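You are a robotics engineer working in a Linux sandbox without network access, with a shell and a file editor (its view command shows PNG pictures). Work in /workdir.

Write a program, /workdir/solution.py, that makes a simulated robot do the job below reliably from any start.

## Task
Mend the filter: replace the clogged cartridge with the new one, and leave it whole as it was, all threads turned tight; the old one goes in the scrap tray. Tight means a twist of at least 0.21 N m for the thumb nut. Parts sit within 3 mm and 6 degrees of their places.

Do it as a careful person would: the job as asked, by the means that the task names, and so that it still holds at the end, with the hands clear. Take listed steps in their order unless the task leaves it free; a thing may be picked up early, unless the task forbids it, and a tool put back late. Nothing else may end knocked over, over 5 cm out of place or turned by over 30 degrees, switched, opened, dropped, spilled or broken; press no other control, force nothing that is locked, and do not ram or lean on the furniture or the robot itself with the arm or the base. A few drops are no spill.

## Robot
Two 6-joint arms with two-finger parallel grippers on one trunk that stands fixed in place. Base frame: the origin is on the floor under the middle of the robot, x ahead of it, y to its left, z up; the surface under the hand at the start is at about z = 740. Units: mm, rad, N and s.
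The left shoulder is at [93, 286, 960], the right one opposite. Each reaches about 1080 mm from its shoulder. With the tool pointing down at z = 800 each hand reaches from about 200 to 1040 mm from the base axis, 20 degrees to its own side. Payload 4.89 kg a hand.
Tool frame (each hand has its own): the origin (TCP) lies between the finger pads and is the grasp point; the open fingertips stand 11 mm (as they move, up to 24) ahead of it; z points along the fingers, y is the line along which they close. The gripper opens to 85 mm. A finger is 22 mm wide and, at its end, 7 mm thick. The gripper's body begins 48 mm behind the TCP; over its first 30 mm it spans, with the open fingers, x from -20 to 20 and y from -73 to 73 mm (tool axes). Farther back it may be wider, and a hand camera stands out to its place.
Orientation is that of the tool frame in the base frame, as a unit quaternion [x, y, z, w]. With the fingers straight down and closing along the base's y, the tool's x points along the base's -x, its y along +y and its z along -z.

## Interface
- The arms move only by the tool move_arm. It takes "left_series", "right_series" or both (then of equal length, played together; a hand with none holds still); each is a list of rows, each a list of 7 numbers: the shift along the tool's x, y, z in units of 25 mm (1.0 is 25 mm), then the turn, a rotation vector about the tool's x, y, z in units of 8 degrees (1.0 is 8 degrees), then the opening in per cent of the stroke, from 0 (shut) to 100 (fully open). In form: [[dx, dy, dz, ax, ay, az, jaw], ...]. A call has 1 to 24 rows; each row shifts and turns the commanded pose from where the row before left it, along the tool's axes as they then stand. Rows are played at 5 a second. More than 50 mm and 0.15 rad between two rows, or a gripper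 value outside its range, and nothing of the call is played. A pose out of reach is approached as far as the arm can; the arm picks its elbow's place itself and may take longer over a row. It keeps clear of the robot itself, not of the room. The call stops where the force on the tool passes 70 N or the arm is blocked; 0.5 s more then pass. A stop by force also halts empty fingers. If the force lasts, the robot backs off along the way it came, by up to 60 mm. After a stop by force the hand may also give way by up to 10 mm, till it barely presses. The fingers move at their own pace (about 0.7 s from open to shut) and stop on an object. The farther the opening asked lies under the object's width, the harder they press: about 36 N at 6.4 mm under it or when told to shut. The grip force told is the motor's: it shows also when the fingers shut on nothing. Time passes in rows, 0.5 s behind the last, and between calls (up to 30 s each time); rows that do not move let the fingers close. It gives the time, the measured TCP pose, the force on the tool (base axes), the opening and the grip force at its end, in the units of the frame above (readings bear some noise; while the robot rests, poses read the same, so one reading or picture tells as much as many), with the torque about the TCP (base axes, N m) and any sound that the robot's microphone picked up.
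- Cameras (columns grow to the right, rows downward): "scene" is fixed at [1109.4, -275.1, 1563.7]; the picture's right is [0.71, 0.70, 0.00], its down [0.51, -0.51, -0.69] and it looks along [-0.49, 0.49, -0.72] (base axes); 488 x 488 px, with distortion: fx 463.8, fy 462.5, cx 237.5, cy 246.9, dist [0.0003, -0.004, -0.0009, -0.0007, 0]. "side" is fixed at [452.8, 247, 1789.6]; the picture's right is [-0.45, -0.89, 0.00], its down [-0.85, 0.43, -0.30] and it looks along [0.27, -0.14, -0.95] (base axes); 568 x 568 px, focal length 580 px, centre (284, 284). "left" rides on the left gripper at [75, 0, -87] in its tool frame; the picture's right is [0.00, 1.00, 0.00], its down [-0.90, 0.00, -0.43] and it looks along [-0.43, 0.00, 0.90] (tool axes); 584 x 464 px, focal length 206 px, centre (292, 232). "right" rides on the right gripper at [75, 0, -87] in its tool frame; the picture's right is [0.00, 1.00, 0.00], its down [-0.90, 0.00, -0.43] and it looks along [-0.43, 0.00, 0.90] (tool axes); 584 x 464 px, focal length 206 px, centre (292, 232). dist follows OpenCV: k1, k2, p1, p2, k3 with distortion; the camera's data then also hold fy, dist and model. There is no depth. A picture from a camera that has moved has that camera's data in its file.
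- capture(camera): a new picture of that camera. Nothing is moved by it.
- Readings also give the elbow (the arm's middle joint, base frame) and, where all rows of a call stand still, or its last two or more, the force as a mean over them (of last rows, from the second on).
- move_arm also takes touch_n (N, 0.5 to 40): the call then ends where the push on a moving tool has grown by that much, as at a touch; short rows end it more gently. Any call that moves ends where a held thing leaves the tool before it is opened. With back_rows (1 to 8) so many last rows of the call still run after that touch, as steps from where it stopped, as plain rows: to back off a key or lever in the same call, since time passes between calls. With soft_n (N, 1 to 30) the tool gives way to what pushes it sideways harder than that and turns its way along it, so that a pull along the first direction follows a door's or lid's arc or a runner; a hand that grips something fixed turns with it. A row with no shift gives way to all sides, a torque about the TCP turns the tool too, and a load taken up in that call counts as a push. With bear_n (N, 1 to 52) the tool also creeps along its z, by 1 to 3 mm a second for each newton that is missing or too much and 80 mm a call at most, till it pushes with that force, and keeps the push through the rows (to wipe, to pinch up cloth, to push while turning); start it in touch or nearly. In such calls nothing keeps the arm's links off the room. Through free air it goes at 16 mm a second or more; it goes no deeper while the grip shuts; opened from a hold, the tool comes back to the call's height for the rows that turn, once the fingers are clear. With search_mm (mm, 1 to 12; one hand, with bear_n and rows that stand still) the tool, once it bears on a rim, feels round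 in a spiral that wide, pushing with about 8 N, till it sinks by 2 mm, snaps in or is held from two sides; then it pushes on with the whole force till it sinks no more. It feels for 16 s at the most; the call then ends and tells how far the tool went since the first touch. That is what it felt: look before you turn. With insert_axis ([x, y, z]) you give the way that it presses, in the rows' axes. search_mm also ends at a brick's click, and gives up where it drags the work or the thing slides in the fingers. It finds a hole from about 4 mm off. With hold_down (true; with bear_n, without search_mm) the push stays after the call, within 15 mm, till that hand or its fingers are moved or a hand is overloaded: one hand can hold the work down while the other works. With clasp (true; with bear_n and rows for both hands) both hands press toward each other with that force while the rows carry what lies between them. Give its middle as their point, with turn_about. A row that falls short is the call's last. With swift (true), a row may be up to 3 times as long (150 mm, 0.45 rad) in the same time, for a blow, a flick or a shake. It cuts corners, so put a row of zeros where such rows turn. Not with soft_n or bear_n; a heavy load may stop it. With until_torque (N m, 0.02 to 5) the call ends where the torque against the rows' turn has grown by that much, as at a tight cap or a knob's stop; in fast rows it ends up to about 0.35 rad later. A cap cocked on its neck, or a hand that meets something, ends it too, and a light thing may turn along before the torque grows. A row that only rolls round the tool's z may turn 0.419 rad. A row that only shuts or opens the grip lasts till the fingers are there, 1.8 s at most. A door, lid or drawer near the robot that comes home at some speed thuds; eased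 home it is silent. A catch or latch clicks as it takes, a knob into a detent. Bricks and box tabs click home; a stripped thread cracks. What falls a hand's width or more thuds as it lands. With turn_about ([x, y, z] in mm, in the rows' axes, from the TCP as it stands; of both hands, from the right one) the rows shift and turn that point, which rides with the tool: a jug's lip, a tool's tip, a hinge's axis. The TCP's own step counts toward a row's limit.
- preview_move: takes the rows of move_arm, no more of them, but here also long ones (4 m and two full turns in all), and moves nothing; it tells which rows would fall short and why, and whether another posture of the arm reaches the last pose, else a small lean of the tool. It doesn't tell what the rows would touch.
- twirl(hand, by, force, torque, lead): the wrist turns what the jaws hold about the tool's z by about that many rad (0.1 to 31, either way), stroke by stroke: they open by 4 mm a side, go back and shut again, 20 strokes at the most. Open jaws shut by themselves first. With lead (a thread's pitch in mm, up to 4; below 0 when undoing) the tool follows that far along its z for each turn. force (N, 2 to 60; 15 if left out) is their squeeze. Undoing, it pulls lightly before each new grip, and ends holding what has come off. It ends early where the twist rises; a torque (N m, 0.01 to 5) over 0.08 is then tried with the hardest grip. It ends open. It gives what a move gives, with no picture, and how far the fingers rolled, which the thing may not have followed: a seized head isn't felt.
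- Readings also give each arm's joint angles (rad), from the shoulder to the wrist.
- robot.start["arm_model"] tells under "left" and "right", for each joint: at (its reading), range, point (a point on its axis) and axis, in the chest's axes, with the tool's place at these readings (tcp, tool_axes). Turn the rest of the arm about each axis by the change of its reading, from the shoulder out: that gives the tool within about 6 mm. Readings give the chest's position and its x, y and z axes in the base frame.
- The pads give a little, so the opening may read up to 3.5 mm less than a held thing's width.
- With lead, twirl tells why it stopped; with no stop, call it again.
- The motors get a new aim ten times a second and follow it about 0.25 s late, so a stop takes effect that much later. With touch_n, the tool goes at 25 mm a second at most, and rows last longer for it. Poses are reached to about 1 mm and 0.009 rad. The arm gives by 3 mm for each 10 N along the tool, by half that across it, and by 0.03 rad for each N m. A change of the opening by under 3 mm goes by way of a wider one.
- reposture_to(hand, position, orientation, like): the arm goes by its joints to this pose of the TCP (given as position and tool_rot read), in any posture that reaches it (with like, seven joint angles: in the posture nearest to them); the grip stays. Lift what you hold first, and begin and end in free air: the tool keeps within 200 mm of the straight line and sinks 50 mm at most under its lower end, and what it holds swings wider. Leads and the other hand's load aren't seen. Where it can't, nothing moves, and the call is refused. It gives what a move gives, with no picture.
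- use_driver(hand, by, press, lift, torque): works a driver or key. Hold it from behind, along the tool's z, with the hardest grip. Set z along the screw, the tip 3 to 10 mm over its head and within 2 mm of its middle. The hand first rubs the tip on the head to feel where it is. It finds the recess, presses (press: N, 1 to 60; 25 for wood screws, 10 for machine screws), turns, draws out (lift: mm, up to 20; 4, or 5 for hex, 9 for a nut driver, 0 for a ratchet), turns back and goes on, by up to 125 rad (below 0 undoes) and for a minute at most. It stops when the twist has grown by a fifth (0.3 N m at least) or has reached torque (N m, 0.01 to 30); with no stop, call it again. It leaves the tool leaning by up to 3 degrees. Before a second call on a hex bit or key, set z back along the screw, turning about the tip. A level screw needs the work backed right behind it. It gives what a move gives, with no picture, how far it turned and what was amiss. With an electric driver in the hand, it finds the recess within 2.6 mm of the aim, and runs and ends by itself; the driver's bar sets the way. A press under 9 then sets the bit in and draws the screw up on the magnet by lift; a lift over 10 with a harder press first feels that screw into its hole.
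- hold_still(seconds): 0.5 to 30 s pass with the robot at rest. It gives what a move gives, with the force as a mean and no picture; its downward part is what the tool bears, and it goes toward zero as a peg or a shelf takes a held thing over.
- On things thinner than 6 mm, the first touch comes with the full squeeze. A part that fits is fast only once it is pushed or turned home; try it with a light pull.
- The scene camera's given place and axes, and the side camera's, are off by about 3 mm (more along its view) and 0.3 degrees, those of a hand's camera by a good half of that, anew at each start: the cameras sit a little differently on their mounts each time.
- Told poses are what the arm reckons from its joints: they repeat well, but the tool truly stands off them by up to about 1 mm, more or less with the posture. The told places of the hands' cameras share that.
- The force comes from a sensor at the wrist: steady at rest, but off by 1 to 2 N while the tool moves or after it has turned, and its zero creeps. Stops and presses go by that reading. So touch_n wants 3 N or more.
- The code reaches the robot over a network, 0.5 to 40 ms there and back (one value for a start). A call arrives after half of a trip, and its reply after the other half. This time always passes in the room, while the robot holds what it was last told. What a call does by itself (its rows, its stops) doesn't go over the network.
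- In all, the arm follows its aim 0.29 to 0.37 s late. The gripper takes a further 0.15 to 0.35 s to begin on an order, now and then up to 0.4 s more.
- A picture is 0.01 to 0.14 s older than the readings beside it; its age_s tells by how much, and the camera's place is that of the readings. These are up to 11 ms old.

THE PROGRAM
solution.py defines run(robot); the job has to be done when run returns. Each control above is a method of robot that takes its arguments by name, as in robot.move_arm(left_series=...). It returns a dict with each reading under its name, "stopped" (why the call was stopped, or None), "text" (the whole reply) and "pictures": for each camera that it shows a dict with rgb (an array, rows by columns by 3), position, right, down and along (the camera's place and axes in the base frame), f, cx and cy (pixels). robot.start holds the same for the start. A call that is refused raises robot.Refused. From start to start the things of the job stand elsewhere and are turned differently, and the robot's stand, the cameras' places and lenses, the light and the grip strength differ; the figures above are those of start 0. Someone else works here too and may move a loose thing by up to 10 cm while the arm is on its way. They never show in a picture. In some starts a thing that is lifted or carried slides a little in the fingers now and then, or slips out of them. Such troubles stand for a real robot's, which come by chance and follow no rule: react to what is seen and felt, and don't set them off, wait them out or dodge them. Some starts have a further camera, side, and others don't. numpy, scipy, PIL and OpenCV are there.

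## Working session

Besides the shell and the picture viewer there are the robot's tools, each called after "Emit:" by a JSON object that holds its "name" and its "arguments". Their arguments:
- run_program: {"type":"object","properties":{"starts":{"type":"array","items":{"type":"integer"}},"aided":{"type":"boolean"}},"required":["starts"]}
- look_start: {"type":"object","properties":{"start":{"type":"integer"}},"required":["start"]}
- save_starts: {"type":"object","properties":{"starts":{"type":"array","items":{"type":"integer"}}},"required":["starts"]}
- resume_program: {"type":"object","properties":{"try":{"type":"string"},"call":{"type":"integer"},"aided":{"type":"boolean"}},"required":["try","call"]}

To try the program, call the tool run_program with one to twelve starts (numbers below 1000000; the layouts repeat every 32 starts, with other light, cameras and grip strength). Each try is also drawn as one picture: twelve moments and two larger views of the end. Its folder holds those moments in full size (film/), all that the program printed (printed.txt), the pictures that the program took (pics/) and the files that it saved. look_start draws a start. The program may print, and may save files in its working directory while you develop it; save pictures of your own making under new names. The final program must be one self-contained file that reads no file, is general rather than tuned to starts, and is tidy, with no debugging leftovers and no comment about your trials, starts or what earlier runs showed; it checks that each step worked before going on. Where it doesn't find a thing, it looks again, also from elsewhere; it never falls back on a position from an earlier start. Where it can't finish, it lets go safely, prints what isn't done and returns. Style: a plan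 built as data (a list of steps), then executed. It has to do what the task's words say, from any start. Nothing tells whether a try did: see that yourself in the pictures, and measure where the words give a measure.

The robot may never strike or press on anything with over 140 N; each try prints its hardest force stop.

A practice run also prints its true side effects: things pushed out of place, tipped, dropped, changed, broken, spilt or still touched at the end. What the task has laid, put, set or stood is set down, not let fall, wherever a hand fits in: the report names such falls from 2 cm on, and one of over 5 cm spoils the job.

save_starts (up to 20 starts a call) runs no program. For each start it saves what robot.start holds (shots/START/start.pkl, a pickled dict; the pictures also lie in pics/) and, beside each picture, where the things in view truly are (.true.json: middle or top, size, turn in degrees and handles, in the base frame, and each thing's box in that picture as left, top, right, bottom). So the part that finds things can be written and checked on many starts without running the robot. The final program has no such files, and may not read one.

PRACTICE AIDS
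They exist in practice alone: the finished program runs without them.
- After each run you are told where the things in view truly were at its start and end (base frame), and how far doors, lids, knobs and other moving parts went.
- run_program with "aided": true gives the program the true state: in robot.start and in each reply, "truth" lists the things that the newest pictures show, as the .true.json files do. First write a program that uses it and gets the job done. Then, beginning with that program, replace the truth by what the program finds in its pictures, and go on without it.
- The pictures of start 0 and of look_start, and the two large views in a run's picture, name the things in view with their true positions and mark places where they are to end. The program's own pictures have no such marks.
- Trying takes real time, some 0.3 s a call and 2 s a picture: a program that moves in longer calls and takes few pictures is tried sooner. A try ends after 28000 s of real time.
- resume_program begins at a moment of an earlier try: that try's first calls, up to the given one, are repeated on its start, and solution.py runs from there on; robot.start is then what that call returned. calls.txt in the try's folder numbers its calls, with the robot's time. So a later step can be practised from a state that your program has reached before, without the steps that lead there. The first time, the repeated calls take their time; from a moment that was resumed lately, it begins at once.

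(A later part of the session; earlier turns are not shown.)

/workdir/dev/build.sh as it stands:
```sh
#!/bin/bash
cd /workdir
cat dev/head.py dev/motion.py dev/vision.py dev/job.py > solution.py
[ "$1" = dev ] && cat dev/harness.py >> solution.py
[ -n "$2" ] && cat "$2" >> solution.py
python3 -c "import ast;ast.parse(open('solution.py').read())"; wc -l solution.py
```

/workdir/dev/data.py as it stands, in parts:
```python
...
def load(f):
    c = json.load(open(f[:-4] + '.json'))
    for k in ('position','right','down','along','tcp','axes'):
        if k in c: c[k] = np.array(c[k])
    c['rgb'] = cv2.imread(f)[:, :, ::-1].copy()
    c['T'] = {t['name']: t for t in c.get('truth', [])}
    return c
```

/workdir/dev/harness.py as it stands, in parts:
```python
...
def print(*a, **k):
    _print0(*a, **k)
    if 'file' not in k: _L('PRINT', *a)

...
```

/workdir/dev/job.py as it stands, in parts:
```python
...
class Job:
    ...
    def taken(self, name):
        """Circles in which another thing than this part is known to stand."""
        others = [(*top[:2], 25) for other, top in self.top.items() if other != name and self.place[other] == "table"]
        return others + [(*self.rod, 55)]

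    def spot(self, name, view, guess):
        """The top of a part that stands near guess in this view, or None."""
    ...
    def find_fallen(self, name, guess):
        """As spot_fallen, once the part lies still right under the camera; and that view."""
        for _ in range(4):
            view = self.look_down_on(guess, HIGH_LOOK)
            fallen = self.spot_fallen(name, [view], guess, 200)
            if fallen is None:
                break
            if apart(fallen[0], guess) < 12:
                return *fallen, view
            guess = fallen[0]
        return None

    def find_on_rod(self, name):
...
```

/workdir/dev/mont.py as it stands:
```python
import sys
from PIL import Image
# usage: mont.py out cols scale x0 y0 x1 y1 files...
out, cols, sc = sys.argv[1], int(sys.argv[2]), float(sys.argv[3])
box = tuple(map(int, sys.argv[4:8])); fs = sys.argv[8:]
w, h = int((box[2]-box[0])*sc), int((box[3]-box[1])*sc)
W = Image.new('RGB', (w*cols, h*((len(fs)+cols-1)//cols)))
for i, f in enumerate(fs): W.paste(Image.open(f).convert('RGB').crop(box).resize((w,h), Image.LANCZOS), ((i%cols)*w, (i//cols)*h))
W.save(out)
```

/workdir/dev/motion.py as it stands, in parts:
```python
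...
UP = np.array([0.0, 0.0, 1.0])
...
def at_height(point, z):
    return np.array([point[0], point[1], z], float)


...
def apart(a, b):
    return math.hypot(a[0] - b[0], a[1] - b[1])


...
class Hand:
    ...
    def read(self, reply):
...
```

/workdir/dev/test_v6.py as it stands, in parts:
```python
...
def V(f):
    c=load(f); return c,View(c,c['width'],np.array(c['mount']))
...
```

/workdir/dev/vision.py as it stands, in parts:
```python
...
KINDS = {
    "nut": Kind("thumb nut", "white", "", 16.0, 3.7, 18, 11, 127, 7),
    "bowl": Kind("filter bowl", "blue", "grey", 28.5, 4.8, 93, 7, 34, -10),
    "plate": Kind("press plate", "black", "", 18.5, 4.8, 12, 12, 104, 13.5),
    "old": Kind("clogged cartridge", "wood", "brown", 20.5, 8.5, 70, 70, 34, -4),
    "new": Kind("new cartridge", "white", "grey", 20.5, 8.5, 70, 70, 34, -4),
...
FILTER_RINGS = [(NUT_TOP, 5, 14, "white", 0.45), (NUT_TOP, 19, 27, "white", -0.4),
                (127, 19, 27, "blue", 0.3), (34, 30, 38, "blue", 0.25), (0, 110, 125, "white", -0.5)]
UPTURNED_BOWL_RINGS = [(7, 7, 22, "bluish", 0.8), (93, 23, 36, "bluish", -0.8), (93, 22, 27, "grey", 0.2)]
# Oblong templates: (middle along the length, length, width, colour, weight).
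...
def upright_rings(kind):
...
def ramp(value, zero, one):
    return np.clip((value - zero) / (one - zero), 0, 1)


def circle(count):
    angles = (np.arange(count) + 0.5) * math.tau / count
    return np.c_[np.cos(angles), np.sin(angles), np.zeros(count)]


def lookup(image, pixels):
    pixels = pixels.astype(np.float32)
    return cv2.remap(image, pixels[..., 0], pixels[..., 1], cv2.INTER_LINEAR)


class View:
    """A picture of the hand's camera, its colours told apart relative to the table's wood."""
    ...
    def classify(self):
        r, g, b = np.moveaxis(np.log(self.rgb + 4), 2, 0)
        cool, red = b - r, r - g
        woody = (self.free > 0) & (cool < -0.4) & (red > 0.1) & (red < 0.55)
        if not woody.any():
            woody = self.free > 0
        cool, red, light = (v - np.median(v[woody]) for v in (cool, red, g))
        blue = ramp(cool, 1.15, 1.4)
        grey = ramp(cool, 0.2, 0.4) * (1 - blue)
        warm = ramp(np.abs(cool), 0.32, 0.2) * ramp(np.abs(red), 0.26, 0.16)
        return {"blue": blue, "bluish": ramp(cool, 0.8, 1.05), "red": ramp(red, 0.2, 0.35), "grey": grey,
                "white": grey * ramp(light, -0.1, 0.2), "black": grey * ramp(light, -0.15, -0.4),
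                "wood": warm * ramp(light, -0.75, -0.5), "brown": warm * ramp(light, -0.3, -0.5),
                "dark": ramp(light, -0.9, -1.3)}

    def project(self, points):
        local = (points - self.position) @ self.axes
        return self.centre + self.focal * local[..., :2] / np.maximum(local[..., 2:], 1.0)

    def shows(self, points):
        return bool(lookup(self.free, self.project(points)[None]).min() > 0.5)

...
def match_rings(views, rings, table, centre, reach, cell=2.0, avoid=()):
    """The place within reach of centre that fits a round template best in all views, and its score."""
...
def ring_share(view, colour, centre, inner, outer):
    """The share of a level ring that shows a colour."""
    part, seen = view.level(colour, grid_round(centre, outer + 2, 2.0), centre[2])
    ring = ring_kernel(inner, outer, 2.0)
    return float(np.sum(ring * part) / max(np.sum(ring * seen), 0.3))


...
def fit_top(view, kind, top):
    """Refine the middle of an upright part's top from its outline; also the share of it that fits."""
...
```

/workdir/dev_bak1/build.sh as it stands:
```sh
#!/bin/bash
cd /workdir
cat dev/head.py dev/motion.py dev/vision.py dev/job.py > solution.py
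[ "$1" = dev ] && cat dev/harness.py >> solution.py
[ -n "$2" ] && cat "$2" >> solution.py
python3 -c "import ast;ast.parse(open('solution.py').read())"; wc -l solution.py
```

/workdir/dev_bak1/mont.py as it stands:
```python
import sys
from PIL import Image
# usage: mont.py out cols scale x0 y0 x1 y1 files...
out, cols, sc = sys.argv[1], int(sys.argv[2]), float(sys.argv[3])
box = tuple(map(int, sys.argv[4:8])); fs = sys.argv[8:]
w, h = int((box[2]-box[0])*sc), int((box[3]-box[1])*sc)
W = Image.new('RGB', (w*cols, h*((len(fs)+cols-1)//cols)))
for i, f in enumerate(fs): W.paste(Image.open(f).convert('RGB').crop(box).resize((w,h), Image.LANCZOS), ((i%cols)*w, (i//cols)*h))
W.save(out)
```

```bash
cd /workdir; cat dev/harness.py; cat dev/drops2.py; cat dev/test_v6.py; cat dev/data.py; ls runs | tail -40
```

```text
# ---------------- practice harness (logging only) ----------------
import json as _json, functools as _ft, time as _time, traceback as _tb
np.set_printoptions(precision=1, suppress=True, linewidth=220)
_NAMES = {'nut':'thumb nut','bowl':'filter bowl','plate':'press plate','old':'clogged cartridge','new':'new cartridge'}
_log = open('log.txt', 'w'); _S = {'t': 0, 'truth': {}, 'n': 0, 'job': None, 'depth': 0, 'off': None}
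def _L(*a): print(f"[{_S['t']:6.1f}]" + ' ' * _S['depth'], *a, file=_log, flush=True)
def _truth(rep):
    t = rep.get('truth') or []
    for x in (t.get('things', t) if isinstance(t, dict) else t):
        c = np.array(x.get('centre', x.get('top'))); k = x['name']; old = _S['truth'].get(k); job = _S['job']
        held = job and job.hold and _NAMES[job.hold.name] == k
        if old and not held and not old.get('held') and np.linalg.norm(old['c'] - c) > 3.5 and k != 'scrap': _L('TRUE moved', k, old['c'], c, 'tilt', x.get('tilt'))
        _S['truth'][k] = dict(x, c=c, held=held)
_read0 = Hand.read
def _read(self, reply):
    _S['t'] = reply['time']; r = _read0(self, reply); _truth(reply)
    s = reply['stopped']
    if s and 'changed by as much' not in s: _L('stopped:', s[:130], self.position)
    return r
Hand.read = _read
def _wrap(cls, name, after=None):
    f = getattr(cls, name)
    @_ft.wraps(f)
    def g(self, *a, **k):
        _S['depth'] += 1
        try: r = f(self, *a, **k)
        finally: _S['depth'] -= 1
        _L(name, *[x for x in a if not isinstance(x, (View, list))], k or '', '->', after(self, r, *a) if after else r)
        return r
    setattr(cls, name, g)
def _true_top(name):
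    x = _S['truth'].get(_NAMES[name]); return None if x is None else x['c'] + [0, 0, KINDS[name].height / 2]
def _err(name, top):
    t = _true_top(name); return '' if t is None or top is None else f" err {top - t} tilt {_S['truth'][_NAMES[name]]['tilt']}"
_look0 = Job.look
def _look(self):
    rb = self.robot; job = self
    class P:
        def capture(_, camera):
            rep = rb.capture(camera=camera); _truth(rep); c = rep['pictures'][camera]; _S['n'] += 1
            f = f"v{_S['n']:03d}"; cv2.imwrite(f + '.png', c['rgb'][:, :, ::-1])
            _json.dump({**{k: (v.tolist() if hasattr(v, 'tolist') else v) for k, v in c.items() if k != 'rgb'}, 'tcp': job.hand.position.tolist(), 'axes': job.hand.axes.tolist(), 'width': job.hand.width, 'mount': job.hand.mount.tolist(), 'table': job.table, 'truth': rep.get('truth') or []}, open(f + '.json', 'w'))
            return rep
    self.robot = P()
    try: v = _look0(self)
    finally: self.robot = rb
    h = self.hand
    _L(f"look v{_S['n']:03d}", h.side[0], h.position, np.degrees([h.yaw, h.lean]).round(), (f"{self.hold.name} w{h.width} slide {self.hold.slide:.1f}" + _err(self.hold.name, self.held_top())) if self.hold else '')
    return v
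Job.look = _look
_wrap(Job, 'spot', lambda s, r, name, *a: f"{r}" + _err(name, r))
for _n in ('choose_grip',): _wrap(Job, _n, lambda s, r, *a: np.degrees(r).round())
for _n in ('sink', 'nut_top', 'release', 'shift', 'change_hands', 'find_on_rod', 'spot_fallen', 'plan_turn', 'scrap'): _wrap(Job, _n)
_wrap(Job, 'look_in_tray', lambda s, r: (s.tray, r))
_wrap(Job, 'find_filter', lambda s, r: s.rod)
_wrap(Job, 'note_things', lambda s, r: (s.tray, s.top, math.degrees(s.filter_heading)))
_wrap(Job, 'gauge_filter', lambda s, r: (s.rod, round(s.table, 1), s.hand.mount[:3], np.degrees(s.hand.mount[3:]).round(2)))
_wrap(Hand, 'search', lambda s, r: (print('search', end='; '), s.position)[1])
_wrap(Hand, 'twirl', lambda s, r: (r, s.position, s.width))
_init0 = Job.__init__
def _init(self, robot): _init0(self, robot); _S['job'] = self; _truth(robot.start)
Job.__init__ = _init
_print0 = print
def print(*a, **k):
    _print0(*a, **k)
    if 'file' not in k: _L('PRINT', *a)

def attempt(text, action, *arguments):
    try:
        action(*arguments); return True
    except Exception as trouble:
        print(f"{text}: {trouble}")
        if not isinstance(trouble, Setback): print(_tb.format_exc()[-600:])
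        return False

_plan_of_drops = {}
_lift0 = Job.lift
def _lift(self):
    name = self.hold.name; rng = _S['rng']; hand = self.hand
    at_rod = apart(hand.aim, self.rod) < 20
    key = (name, at_rod)
    if _plan_of_drops.get(key):
        mode = _plan_of_drops[key].pop(0)
        if mode == 'straight':
            self.move(hand.aim + UP * rng.uniform(15, 125 if name in ('old', 'bowl') or not at_rod else 35), step=10)
        else:
            _lift0(self)
            place = hand.aim[:2] if not at_rod else self.rod + (rng.uniform(-170, -110), rng.uniform(-60, 120))
            self.travel(at_height(place, self.clear_height()), rng.uniform(-1.0, 1.0) * (apart(place, hand.chain.base) < 820), rng.uniform(0.8, 0.95))
            self.move(at_height(place, self.table + KINDS[name].height + rng.uniform(25, 70)), touch=8)
        hand.grip(2 * KINDS[name].radius + 12); hand.rest(0.7); hand.move(hand.aim + 30 * UP); hand.grip(0)
        if abs(hand.lean) > 0.5: hand.move(hand.aim + 40 * UP)
        print(f'[forced {mode} drop of {name}]', end=' ')
        self.check_hold()
    return _lift0(self)
Job.lift = _lift
_run0 = run
def run(robot):
    rng = _S['rng'] = np.random.default_rng(int(robot.start['pictures']['left']['rgb'].sum()) % 100000)
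    pick = lambda *o: list(o[rng.integers(len(o))])
    _plan_of_drops.update({('bowl', True): pick(['straight'], ['straight'], ['tilt']), ('old', True): pick(['straight'], ['tilt']), ('plate', True): pick([], ['straight']),
        ('new', False): pick(['tilt'], ['tilt', 'straight']), ('bowl', False): pick(['tilt'], ['tilt', 'straight'])})
    _run0(robot)
import sys,glob,json,re,pickle,time; sys.path.insert(0,'/workdir/dev')
exec(''.join(open(f'/workdir/dev/{n}.py').read() for n in('head','motion','vision','job')))
from data import *
np.set_printoptions(precision=1, suppress=True, linewidth=200)
class R: start=pickle.load(open('shots/0/start.pkl','rb'))
def V(f):
    c=load(f); return c,View(c,c['width'],np.array(c['mount']))
def mk(d,upto):
    job=Job(R); T={}
    for n in range(1,upto+1): T.update(load(f'{d}/v{n:03d}.png')['T']) if n<14 or n>upto-12 else None
    job.rod=np.array(load(f'{d}/v012.png')['T']['filter bowl']['centre'][:2]); job.filter_heading=math.pi/2; job.tray=np.array(T['scrap']['top'][:2])
    for k,l in NAMES.items():
        if l not in T: continue
        c=np.array(T[l]['centre'])
        if apart(c,job.rod)>10: job.place[k]='table'; job.top[k]=c+UP*KINDS[k].height/2
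    return job,T
if 'fall' in sys.argv:
  items=[(d,name,int(v)-1) for d in sorted(glob.glob('runs/016*')) for name,v in re.findall(r'(\w+) v(\d+) lean',open(d+'/printed.txt').read()) if name not in('plate','nut')]+[('runs/015_start42','bowl',80)]
  for d,name,n in items:
    job,T=mk(d,n); c,view=V(f'{d}/v{n:03d}.png'); t=c['T'][NAMES[name]]; ce=np.array(t['centre'])
    up=job.spot(name,view,ce); t0=time.time(); f=job.spot_fallen(name,[view],ce,200); txt=''
    if up is None and f:
        job.place[name]='lost'
        try:
            a,b=job.plan_turn(name,*f,view); txt=f"pick {a[0]} {np.degrees(a[1:])} put {b[0]} {np.degrees(b[1:])} {time.time()-t0:.1f}s"
        except Setback as e: txt=str(e)
    print(d[-2:],name,t['tilt'],ce,'up',None if up is None else (up-ce)[:2],'fallen',f and (f[0]-ce[:2],f[1]),txt)
if 'reg' in sys.argv:
  bad=n=0
  for d in sorted(glob.glob('runs/013*')+glob.glob('runs/015*')):
    v=None
    for l in open(d+'/log.txt'):
        m=re.search(r'look (v\d+)',l)
        if m: v=m[1]; first=True
        m=re.search(r'spot (\w+) \[([^\]]*)\]\s+-> (\S+)',l)
        if m and first:
            first=False; job=Job(R); job.rod=np.array(load(f'{d}/v012.png')['T']['filter bowl']['centre'][:2]); c,view=V(f'{d}/{v}.png')
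            g=np.array([float(x) for x in m[2].split()]); top=job.spot(m[1],view,g); t=c['T'].get(NAMES[m[1]]); n+=1
            if (top is None)!=(m[3]=='None') or (top is not None and t and apart(top,t['centre'])>3): print(d,v,m[1],top,t and t['centre'],m[3])
  print(n,'checked')
  for d in sorted(glob.glob('runs/01[356]*')):
    c,view=V(f'{d}/v004.png'); rod=np.array(load(f'{d}/v012.png')['T']['filter bowl']['centre'][:2])
    p,s=match_rings([view],FILTER_RINGS,740,rod,40,1.5); vs=[V(f'{d}/v{k:03d}.png')[1] for k in range(1,12)]
    tp,ts=match_tray(vs,740,rod,600); T={}; [T.update(load(f'{d}/v{k:03d}.png')['T']) for k in range(1,12)]
    print(f"{s:.2f}/{apart(p,rod):.0f}/{math.degrees(match_boxes(vs,FILTER_BOXES,765,rod,5)[2]):.0f}/{ts:.2f}/{apart(tp,T['scrap']['top']):.0f}",end=' ')
import json, glob, numpy as np, cv2
NAMES = {'nut':'thumb nut','bowl':'filter bowl','plate':'press plate','old':'clogged cartridge','new':'new cartridge'}
def load(f):
    c = json.load(open(f[:-4] + '.json'))
    for k in ('position','right','down','along','tcp','axes'):
        if k in c: c[k] = np.array(c[k])
    c['rgb'] = cv2.imread(f)[:, :, ::-1].copy()
    c['T'] = {t['name']: t for t in c.get('truth', [])}
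    return c
010_start20
010_start3
010_start4
010_start9
011_start16
011_start20
012_start16
013_start11
013_start13
013_start14
013_start15
013_start16
013_start21
013_start4
013_start5
013_start6
013_start7
013_start8
013_start9
014_start16
015_start32
015_start33
015_start34
015_start35
015_start42
015_start44
015_start49
015_start50
015_start51
015_start52
015_start53
015_start6
016_start64
016_start66
016_start69
016_start70
016_start72
016_start75
016_start78
016_start81
```

```bash
cd /workdir; time python3 dev/test_v6.py reg; python3 dev/mont.py /tmp/m.png 2 1.3 0 0 584 464 runs/013_start4/v042.png runs/013_start8/v042.png runs/013_start8/v046.png runs/013_start5/v004.png
```

```text
runs/013_start4 v042 bowl None [740.0, 300.0, 787.0] [738.3
runs/013_start8 v042 bowl None [690.0, 300.0, 787.0] [688.2
runs/013_start8 v046 bowl None [621.0, 328.0, 787.0] [618.9
runs/015_start42 v078 bowl None [750.0, 352.0, 769.0] [794.5
runs/015_start42 v118 bowl None [750.0, 352.0, 769.0] [794.7
runs/015_start42 v132 bowl None [750.0, 352.0, 769.0] [794.3
154 checked
0.88/2/90/0.95/3 0.87/2/90/0.97/2 0.80/4/90/0.95/2 0.86/3/90/0.95/2 0.65/3/90/0.96/2 0.68/0/90/0.94/1 0.70/2/90/0.94/8 0.49/3/90/0.95/1 0.84/2/90/0.96/2 0.72/3/90/0.96/4 0.68/2/90/0.92/3 0.81/2/90/0.93/1 0.86/2/90/0.95/3 0.75/2/90/0.93/2 0.65/2/90/0.96/4 0.77/2/90/0.96/4 0.62/0/90/0.97/1 0.69/0/90/0.94/2 0.85/2/90/0.97/2 0.72/0/90/0.92/4 0.74/3/90/0.94/4 0.74/2/90/0.91/5 0.67/2/90/0.94/1 0.84/0/90/0.96/2 0.74/2/90/0.95/0 0.81/3/90/0.97/5 0.64/2/90/0.95/1 0.83/2/90/0.95/2 0.77/3/90/0.92/5 0.80/2/90/0.96/2 0.73/2/90/0.96/1 0.88/2/90/0.97/3 
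real	0m43.967s
user	0m43.941s
sys	0m0.534s
```

View /tmp/m.png

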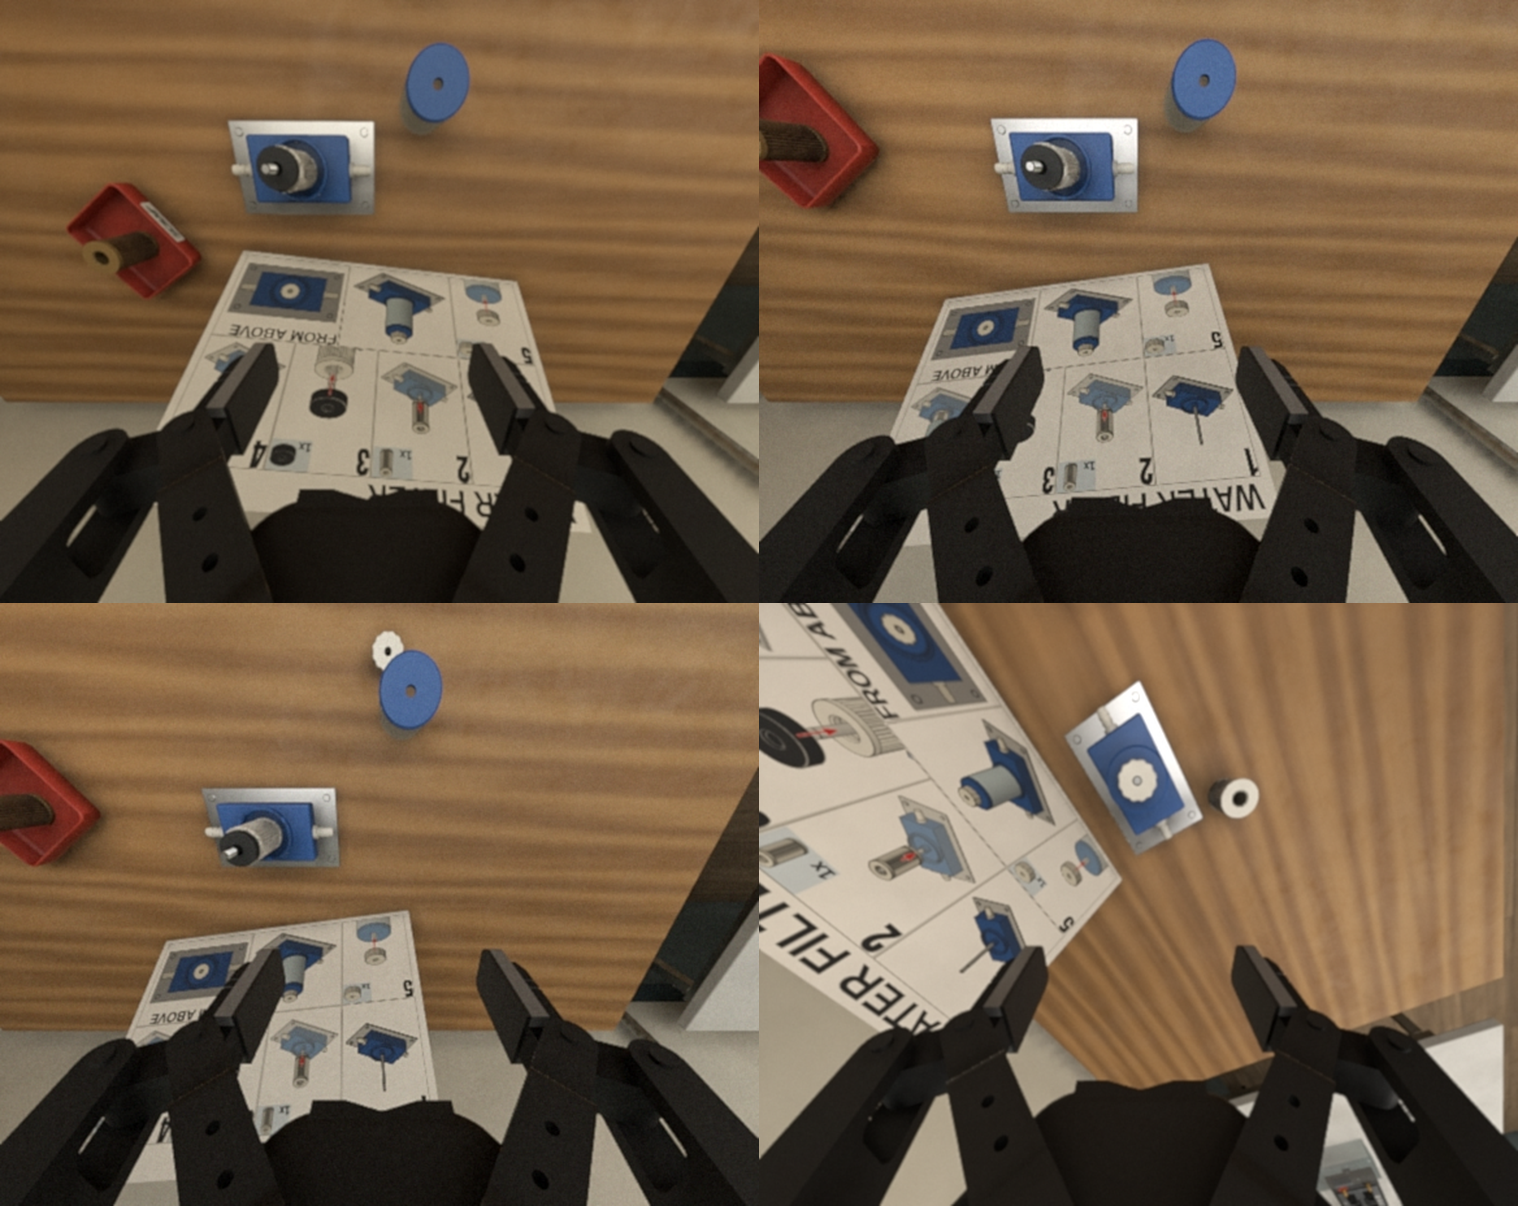

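```bash
cd /workdir; cat > /tmp/t.py <<'E'
import sys; sys.argv=['x']
exec(open('/workdir/dev/test_v6.py').read())
for d,v,ce in (('013_start4','v042',(740,300)),('013_start8','v042',(690,300)),('013_start8','v046',(621,328))):
    job=Job(R); job.rod=np.array(load(f'runs/{d}/v012.png')['T']['filter bowl']['centre'][:2]); c,view=V(f'runs/{d}/{v}.png')
    k=KINDS['bowl']; p,s=match_rings([view],upright_rings(k),740,np.array(ce,float),125,1.5,job.taken('bowl'))
    print(p,s,ring_share(view,'wood',at_height(p,740),40,80),fit_top(view,k,at_height(p,833)), [round(ring_share(view,col,at_height(p,740+h),i,o),2) for h,i,o,col,w in upright_rings(k)])
    px=view.project(at_height(p,833)+(15,0,0)).round().astype(int); print(view.rgb[px[1],px[0]])
c,view=V('runs/013_start5/v004.png'); rod=np.array(load('runs/013_start5/v012.png')['T']['filter bowl']['centre'][:2])
p,s=match_rings([view],FILTER_RINGS,740,rod,40,1.5); print(s,[round(ring_share(view,col,at_height(p,740+h),i,o),2) for h,i,o,col,w in FILTER_RINGS])
# distribution of 'cool' on bowl tops and the filter
import itertools
res=[]
for d in sorted(glob.glob('runs/01[356]*')):
    vals=[]
    for f in sorted(glob.glob(d+'/v*.png'))[::3]:
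        c=load(f); t=c['T'].get('filter bowl')
        if not t or t['tilt']>3: continue
        ce=np.array(t['centre'])
        if ce[2]>790: continue
        view=View(c,c['width'],np.array(c['mount']))
        pts=ce+46.5*UP+18*circle(24)
        if not view.shows(pts) or view.position[2]<900: continue
        px=view.project(pts)
        if px.min()<2 or px[:,0].max()>580: continue
        r,g,b=np.moveaxis(np.log(view.rgb+4),2,0); cool,red=b-r,r-g
        woody=(view.free>0)&(cool<-0.4)&(red>0.1)&(red<0.55); cool=cool-np.median(cool[woody])
        vals.append(np.median(lookup(cool.astype(np.float32),px[None])))
    print(d[-11:],np.round(np.sort(vals),2).tolist())
E
python3 /tmp/t.py
```

```text
[740.  298.5] 0.476162255485236 0.8107101321220398 (array([738.4, 300.3, 833. ]), 1.0) [0.43, 0.0, 0.67]
[ 73.1  94.2 128. ]
[690. 300.] 0.4757109891709078 0.8072605133056641 (array([688.3, 300.8, 833. ]), 1.0) [0.43, 0.0, 0.67]
[ 82.1 107.  151.5]
[621. 328.] 0.49736759993769797 0.822154700756073 (array([619. , 328.2, 833. ]), 1.0) [0.46, 0.0, 0.65]
[ 75.9 103.9 149.4]
0.4872458473069176 [0.99, 0.02, 0.23, 0.3, 0.2]
013_start11 [1.2100000381469727, 1.2200000286102295]
013_start13 [1.159999966621399, 1.3300000429153442, 1.559999942779541]
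013_start14 [1.159999966621399, 1.2300000190734863]
013_start15 [1.2400000095367432, 1.3200000524520874]
013_start16 [1.1699999570846558, 1.2100000381469727]
013_start21 [1.149999976158142, 1.3300000429153442, 1.4199999570846558, 1.4800000190734863]
/013_start4 [1.3799999952316284, 1.399999976158142]
/013_start5 [1.1299999952316284, 1.25, 1.2899999618530273, 1.2999999523162842, 1.440000057220459]
/013_start6 [1.1299999952316284, 1.3799999952316284, 1.6200000047683716]
/013_start7 [1.1200000047683716, 1.1799999475479126]
/013_start8 [1.0399999618530273, 1.0399999618530273, 1.2699999809265137, 1.2699999809265137, 1.4299999475479126]
/013_start9 [1.090000033378601, 1.1200000047683716, 1.3300000429153442]
015_start32 [1.0700000524520874, 1.090000033378601, 1.3200000524520874, 1.340000033378601]
015_start33 [1.2000000476837158, 1.3600000143051147, 1.3700000047683716, 1.3799999952316284, 1.3899999856948853, 1.409999966621399, 1.4800000190734863, 1.5, 1.5399999618530273, 1.559999942779541]
015_start34 [1.1399999856948853, 1.2400000095367432, 1.2599999904632568, 1.3200000524520874, 1.4900000095367432]
015_start35 [1.1200000047683716, 1.4299999475479126, 1.4600000381469727, 1.5, 1.5199999809265137]
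015_start42 [1.1699999570846558, 1.3700000047683716, 1.399999976158142, 1.4600000381469727, 1.5, 1.5499999523162842, 1.559999942779541, 1.559999942779541, 1.559999942779541]
015_start44 [1.0700000524520874, 1.159999966621399, 1.2400000095367432, 1.2400000095367432, 1.4800000190734863, 1.4900000095367432]
015_start49 [1.159999966621399, 1.340000033378601, 1.350000023841858, 1.3700000047683716, 1.5099999904632568]
015_start50 [1.059999942779541, 1.1299999952316284, 1.2899999618530273, 1.2899999618530273, 1.3600000143051147]
015_start51 [1.100000023841858, 1.3700000047683716, 1.3899999856948853, 1.399999976158142, 1.409999966621399]
015_start52 [1.2200000286102295, 1.25, 1.4600000381469727, 1.4900000095367432, 1.559999942779541, 1.600000023841858]
015_start53 [1.190000057220459, 1.340000033378601, 1.3799999952316284, 1.5199999809265137]
/015_start6 [1.1299999952316284, 1.350000023841858, 1.3600000143051147, 1.440000057220459, 1.5499999523162842]
016_start64 [1.149999976158142, 1.25, 1.309999942779541, 1.3200000524520874, 1.3799999952316284, 1.4199999570846558, 1.5099999904632568, 1.5399999618530273]
016_start66 [1.059999942779541, 1.149999976158142, 1.309999942779541, 1.3899999856948853, 1.5, 1.590000033378601]
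016_start69 [1.159999966621399, 1.2999999523162842, 1.309999942779541, 1.5399999618530273, 1.5800000429153442, 1.600000023841858]
016_start70 [1.1299999952316284, 1.4299999475479126, 1.5199999809265137, 1.600000023841858]
016_start72 [1.0499999523162842, 1.340000033378601, 1.350000023841858, 1.5399999618530273, 1.559999942779541]
016_start75 [1.1799999475479126, 1.3600000143051147, 1.4700000286102295]
016_start78 [1.1399999856948853, 1.2000000476837158, 1.409999966621399, 1.4800000190734863]
016_start81 [1.1799999475479126, 1.3200000524520874, 1.4199999570846558, 1.590000033378601]
```

```bash
cd /workdir; grep -n '"blue"\|blue =' dev_bak1/vision.py | head; cat > /tmp/t.py <<'E'
import sys; sys.argv=['x']
exec(open('/workdir/dev/test_v6.py').read())
files=[]
for d in sorted(glob.glob('runs/016*'))+['runs/015_start42']:
    for f in sorted(glob.glob(d+'/v*.png')):
        c=load(f); t=c['T'].get('filter bowl')
        if not t or t['tilt']<60: continue
        ce=np.array(t['centre']); view=View(c,c['width'],np.array(c['mount']))
        if apart(view.position,ce)>150 or view.position[2]<980: continue
        pts=ce+(28*UP if t['tilt']<120 else -39*UP)+16*circle(24)
        px=view.project(pts)
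        if not view.shows(pts): continue
        r,g,b=np.moveaxis(np.log(view.rgb+4),2,0); cool,red=b-r,r-g
        woody=(view.free>0)&(cool<-0.4)&(red>0.1)&(red<0.55); cool=cool-np.median(cool[woody])
        print(f[5:],t['tilt'],round(view.position[2]-740),round(apart(view.position,ce)),np.percentile(lookup(cool.astype(np.float32),px[None]),[10,50,90]).round(2).tolist().__repr__()[:0],*[f'{x:.2f}' for x in np.percentile(lookup(cool.astype(np.float32),px[None]),[10,50,90])]); files.append(f)
E
python3 /tmp/t.py | awk 'NR<60'
```

```text
18:    "bowl": Kind("filter bowl", "blue", 28.5, 4.8, 93, 7, 34, -10),
28:                (127, 19, 27, "blue", 0.3), (34, 30, 38, "blue", 0.25), (0, 110, 125, "white", -0.5)]
80:        blue = ramp(cool, 0.95, 1.2)
83:        return {"blue": blue, "red": ramp(red, 0.25, 0.4), "white": grey * ramp(light, -0.1, 0.2),
016_start69/v040.png 90 405 8  0.71 0.77 0.80
016_start69/v041.png 90 405 4  0.71 0.78 0.80
016_start69/v042.png 90 285 4  0.70 0.77 0.81
016_start69/v046.png 90 279 50  0.69 0.76 0.81
016_start70/v040.png 180 399 102  0.85 0.94 1.09
016_start70/v041.png 180 399 4  1.13 1.22 1.28
016_start70/v042.png 180 279 4  1.13 1.23 1.31
016_start75/v040.png 90 399 2  0.70 0.77 0.81
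016_start75/v041.png 90 399 4  0.70 0.78 0.81
016_start75/v042.png 90 279 4  0.69 0.77 0.81
016_start75/v050.png 90 279 117  0.70 0.77 0.84
016_start75/v054.png 90 399 123  0.69 0.74 0.78
016_start75/v055.png 90 399 36  0.72 0.77 0.81
016_start75/v056.png 90 279 37  0.71 0.76 0.78
016_start78/v040.png 180 400 95  0.87 1.06 1.11
016_start78/v041.png 180 400 6  1.17 1.22 1.27
016_start78/v042.png 180 280 3  1.18 1.24 1.30
016_start78/v043.png 180 280 133  0.99 1.05 1.11
016_start81/v040.png 90 401 15  0.72 0.81 0.85
016_start81/v041.png 90 401 6  0.73 0.81 0.84
016_start81/v042.png 90 281 3  0.74 0.82 0.86
016_start81/v050.png 90 282 127  0.48 0.74 0.84
016_start81/v054.png 90 402 116  0.70 0.77 0.81
016_start81/v055.png 90 402 135  0.69 0.76 0.81
016_start81/v056.png 90 281 133  0.48 0.76 0.83
015_start42/v078.png 90 281 49  0.69 0.76 0.80
015_start42/v079.png 90 281 140  0.70 0.76 0.83
015_start42/v080.png 90 401 48  0.69 0.78 0.81
015_start42/v081.png 90 401 35  0.69 0.76 0.79
015_start42/v086.png 90 401 135  0.67 0.73 0.77
015_start42/v092.png 90 281 49  0.70 0.78 0.80
015_start42/v093.png 90 400 49  0.68 0.77 0.81
015_start42/v094.png 90 400 36  0.69 0.76 0.80
015_start42/v099.png 90 401 134  0.66 0.73 0.78
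015_start42/v105.png 90 280 48  0.69 0.77 0.81
015_start42/v106.png 90 400 49  0.69 0.76 0.80
015_start42/v107.png 90 400 35  0.69 0.77 0.80
015_start42/v112.png 90 401 134  0.66 0.73 0.78
015_start42/v118.png 90 281 48  0.70 0.77 0.80
015_start42/v119.png 90 281 139  0.70 0.76 0.83
015_start42/v120.png 90 401 47  0.69 0.78 0.81
015_start42/v121.png 90 401 35  0.68 0.76 0.80
015_start42/v126.png 90 401 135  0.67 0.72 0.78
015_start42/v132.png 90 280 48  0.71 0.78 0.81
015_start42/v133.png 90 281 139  0.69 0.77 0.83
015_start42/v134.png 90 400 48  0.68 0.76 0.81
015_start42/v135.png 90 400 35  0.69 0.77 0.80
015_start42/v140.png 90 401 134  0.66 0.73 0.78
```

```bash
cd /workdir; grep -n "v078" -A3 runs/015_start42/log.txt | head; python3 dev/mont.py /tmp/m.png 3 2.2 170 20 410 240 runs/015_start42/v078.png runs/015_start42/v081.png runs/016_start75/v041.png runs/016_start70/v041.png runs/016_start70/v042.png runs/016_start78/v040.png
```

```text
142:[ 650.7]  look v078 l [825.7 300.5 932.5] [0. 0.] 
143-[ 650.7]  spot bowl [750.7 300.8 739.5]  -> [794.5 217.1 832.5] err [  44.5 -134.9   17. ] tilt 90
144-[ 653.1]  look v079 l [868.9 216.7 932.6] [0. 0.] 
145-[ 653.1]  spot bowl [794.5 217.1 832.5]  -> None
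```

View /tmp/m.png

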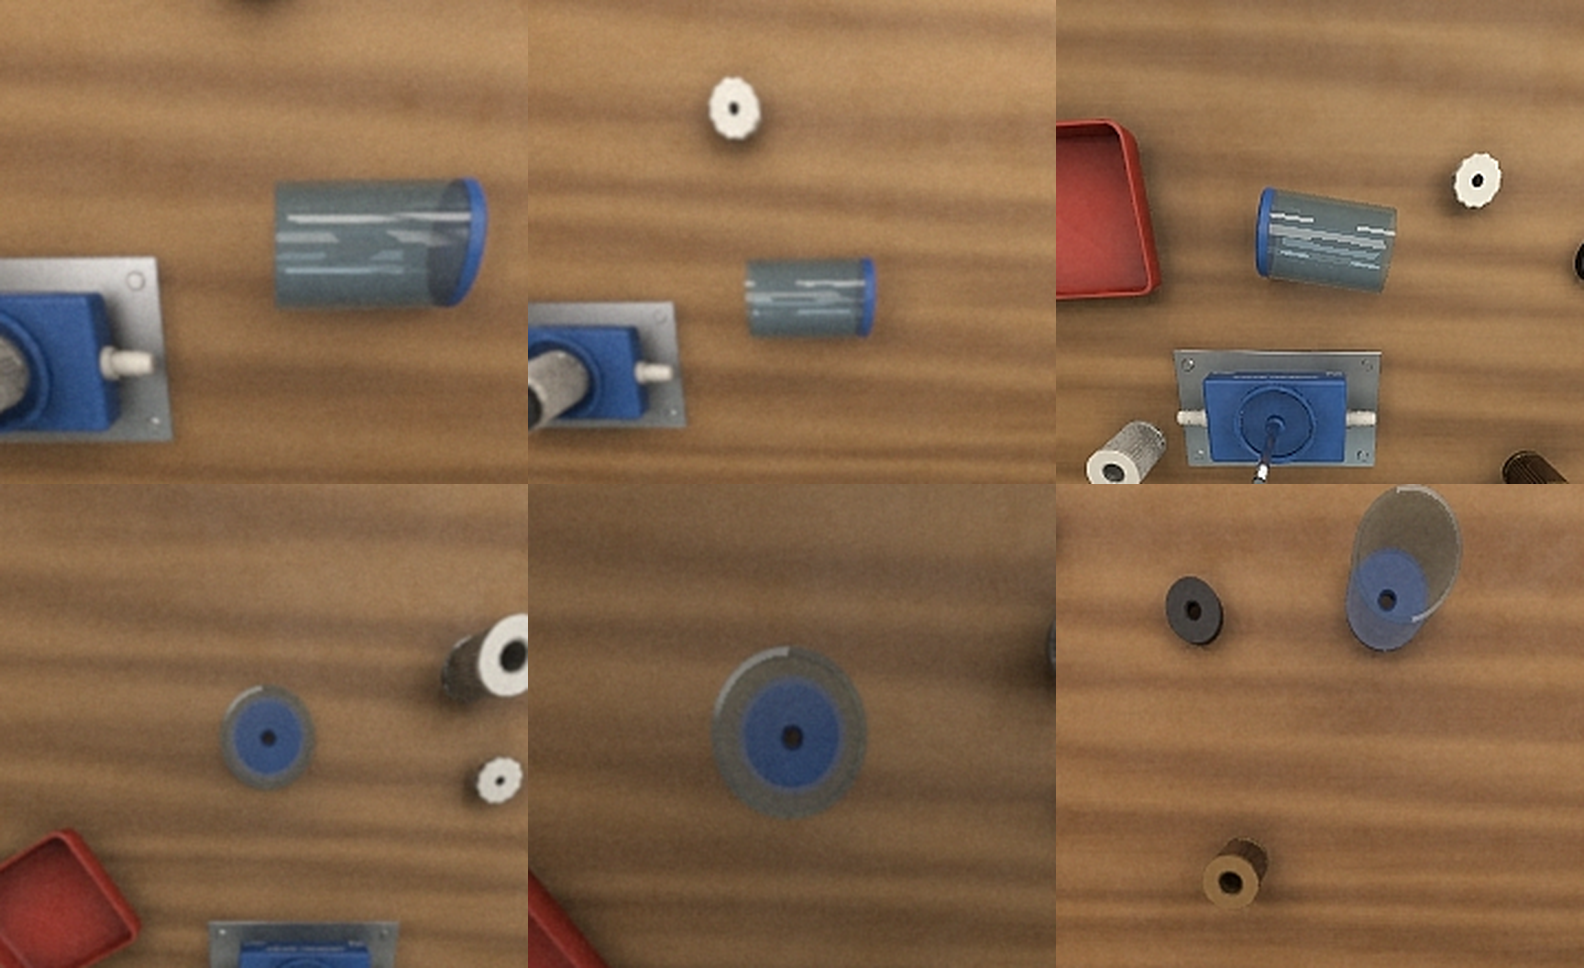

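```bash
cd /workdir; python3 - <<'E'
s=open('dev/vision.py').read()
s=s.replace('blue = ramp(cool, 1.15, 1.4)','blue = ramp(cool, 0.87, 1.07)')
s=s.replace('"bluish": ramp(cool, 0.8, 1.05), ','').replace('"bluish"','"blue"')
open('dev/vision.py','w').write(s)
E
python3 dev/test_v6.py fall reg
```

```text
64 old 90 [664. 257. 761.] up None fallen (array([0. , 2.5]), array([ 0.7, -0.7, -0. ])) pick [654.3 268.2 769. ] [-42.  20.] put [700. 460. 788.] [120. -70.] 0.4s
64 new 0 [570. 190. 775.] up [0.4 0.2] fallen (array([ 2.5, -2.5]), array([ 0.5, -0.9, -0. ])) 
64 bowl 0 [710. 440. 787.] up [-0.3 -0.1] fallen (array([-2., -2.]), array([0., 0., 1.])) 
66 old 90 [650. 493. 761.] up None fallen (array([7.5, 0. ]), array([ 0.1, -1. , -0. ])) pick [656.1 505.9 769. ] [-84.  20.] put [720. 520. 788.] [120. -70.] 0.4s
66 new 0 [830.   0. 775.] up [0.2 0.2] fallen (array([2.5, 0. ]), array([ 1. , -0.3, -0. ])) 
69 old 0 [699. 413. 775.] up [0. 0.] fallen None 
69 new 90 [709. 242. 761.] up None fallen (array([2.5, 2.5]), array([-0.9, -0.5, -0. ])) pick [722.8 251.  769. ] [-150.   20.] put [770. 510. 788.] [120. -70.] 0.4s
69 bowl 90 [768. 502. 769.] up None fallen (array([0. , 2.5]), array([ 0.3,  1. , -0. ])) pick [760.4 481.2 769. ] [72. 20.] put [800. 350. 811.] [-105.  -70.] 0.9s
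70 old 0 [853. 411. 775.] up [-1.5  0. ] fallen None 
70 new 0 [553. 318. 775.] up [-1.7 -0.1] fallen (array([-2.5,  0. ]), array([ 0.1, -1. , -0. ])) 
70 bowl 180 [599. 167. 786.] up None fallen (array([-2.,  0.]), array([0., 0., 1.])) pick [597. 167. 811.] [-120.  -70.] put [750.  374.5 769. ] [-90.  20.] 1.0s
72 old 0 [817. 378. 775.] up [-1.5  0. ] fallen None 
75 old 0 [819. 387. 775.] up [0. 0.] fallen None 
75 new 0 [791.  19. 775.] up [0.6 1. ] fallen (array([192.5,   5. ]), array([ 0.1, -1. , -0. ])) 
75 bowl 90 [621. 191. 769.] up None fallen (array([0. , 2.5]), array([ 0.1,  1. , -0. ])) pick [618.4 169.1 769. ] [84. 20.] put [700. 300. 811.] [-120.  -70.] 0.9s
78 old 0 [860. 379. 775.] up [0. 0.] fallen None 
78 new 0 [809. -64. 775.] up [ 0.9 -0.2] fallen (array([195., -25.]), array([-0., -1., -0.])) 
78 bowl 180 [676. 495. 786.] up None fallen (array([0., 2.]), array([0., 0., 1.])) pick [676. 497. 811.] [-120.  -70.] put [750.  274.5 769. ] [-90.  20.] 1.1s
81 old 0 [777. 432. 775.] up [0.  1.5] fallen None 
81 new 0 [770.  51. 775.] up [1.  0.7] fallen (array([0. , 2.5]), array([ 0.6, -0.8, -0. ])) 
81 bowl 90 [613. 228. 769.] up None fallen (array([2.5, 2.5]), array([ 0.7,  0.7, -0. ])) pick [599.1 212.3 769. ] [48. 20.] put [520. 250. 811.] [-120.  -70.] 1.0s
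42 bowl 90 [750. 352. 769.] up None fallen (array([0., 0.]), array([-0., -1., -0.])) pick [750.  376.5 769. ] [-90.  20.] put [830. 310. 811.] [120. -70.] 1.0s
runs/015_start42 v078 bowl None [750.0, 352.0, 769.0] [794.5
runs/015_start42 v118 bowl None [750.0, 352.0, 769.0] [794.7
runs/015_start42 v132 bowl None [750.0, 352.0, 769.0] [794.3
154 checked
0.99/0/90/0.95/3 0.97/2/90/0.97/2 0.95/4/90/0.95/2 0.99/3/90/0.95/2 0.97/2/90/0.96/2 0.92/2/90/0.94/1 0.96/3/90/0.94/8 0.86/2/90/0.95/1 0.97/2/90/0.96/2 0.98/2/90/0.96/4 0.98/2/90/0.92/3 0.96/2/90/0.93/1 0.99/2/90/0.95/3 0.97/2/90/0.93/2 0.91/3/90/0.96/4 0.99/2/90/0.96/4 0.97/2/90/0.97/1 0.98/2/90/0.94/2 0.99/2/90/0.97/2 0.97/2/90/0.92/4 0.98/3/90/0.94/4 0.96/3/90/0.91/5 0.91/2/90/0.94/1 0.97/2/90/0.96/2 0.97/2/90/0.95/0 0.92/3/90/0.97/5 0.89/2/90/0.95/1 0.97/2/90/0.95/2 0.99/3/90/0.92/5 1.00/2/90/0.96/2 0.96/2/90/0.96/1 0.99/2/90/0.97/3 
```

```bash
cd /workdir; python3 - <<'E'
s=open('dev/job.py').read()
old='''            if apart(fallen[0], guess) < 12:
                return *fallen, view
            guess = fallen[0]
        return None
'''
new='''            if apart(fallen[0], guess) < 12:
                return (*fallen, view) if self.spot(name, view, guess) is None else None
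            guess = fallen[0]
        return None
'''
assert old in s
s=s.replace(old,new)
open('dev/job.py','w').write(s)
E
dev/build.sh dev dev/drops2.py
```

```text
1361 solution.py
```

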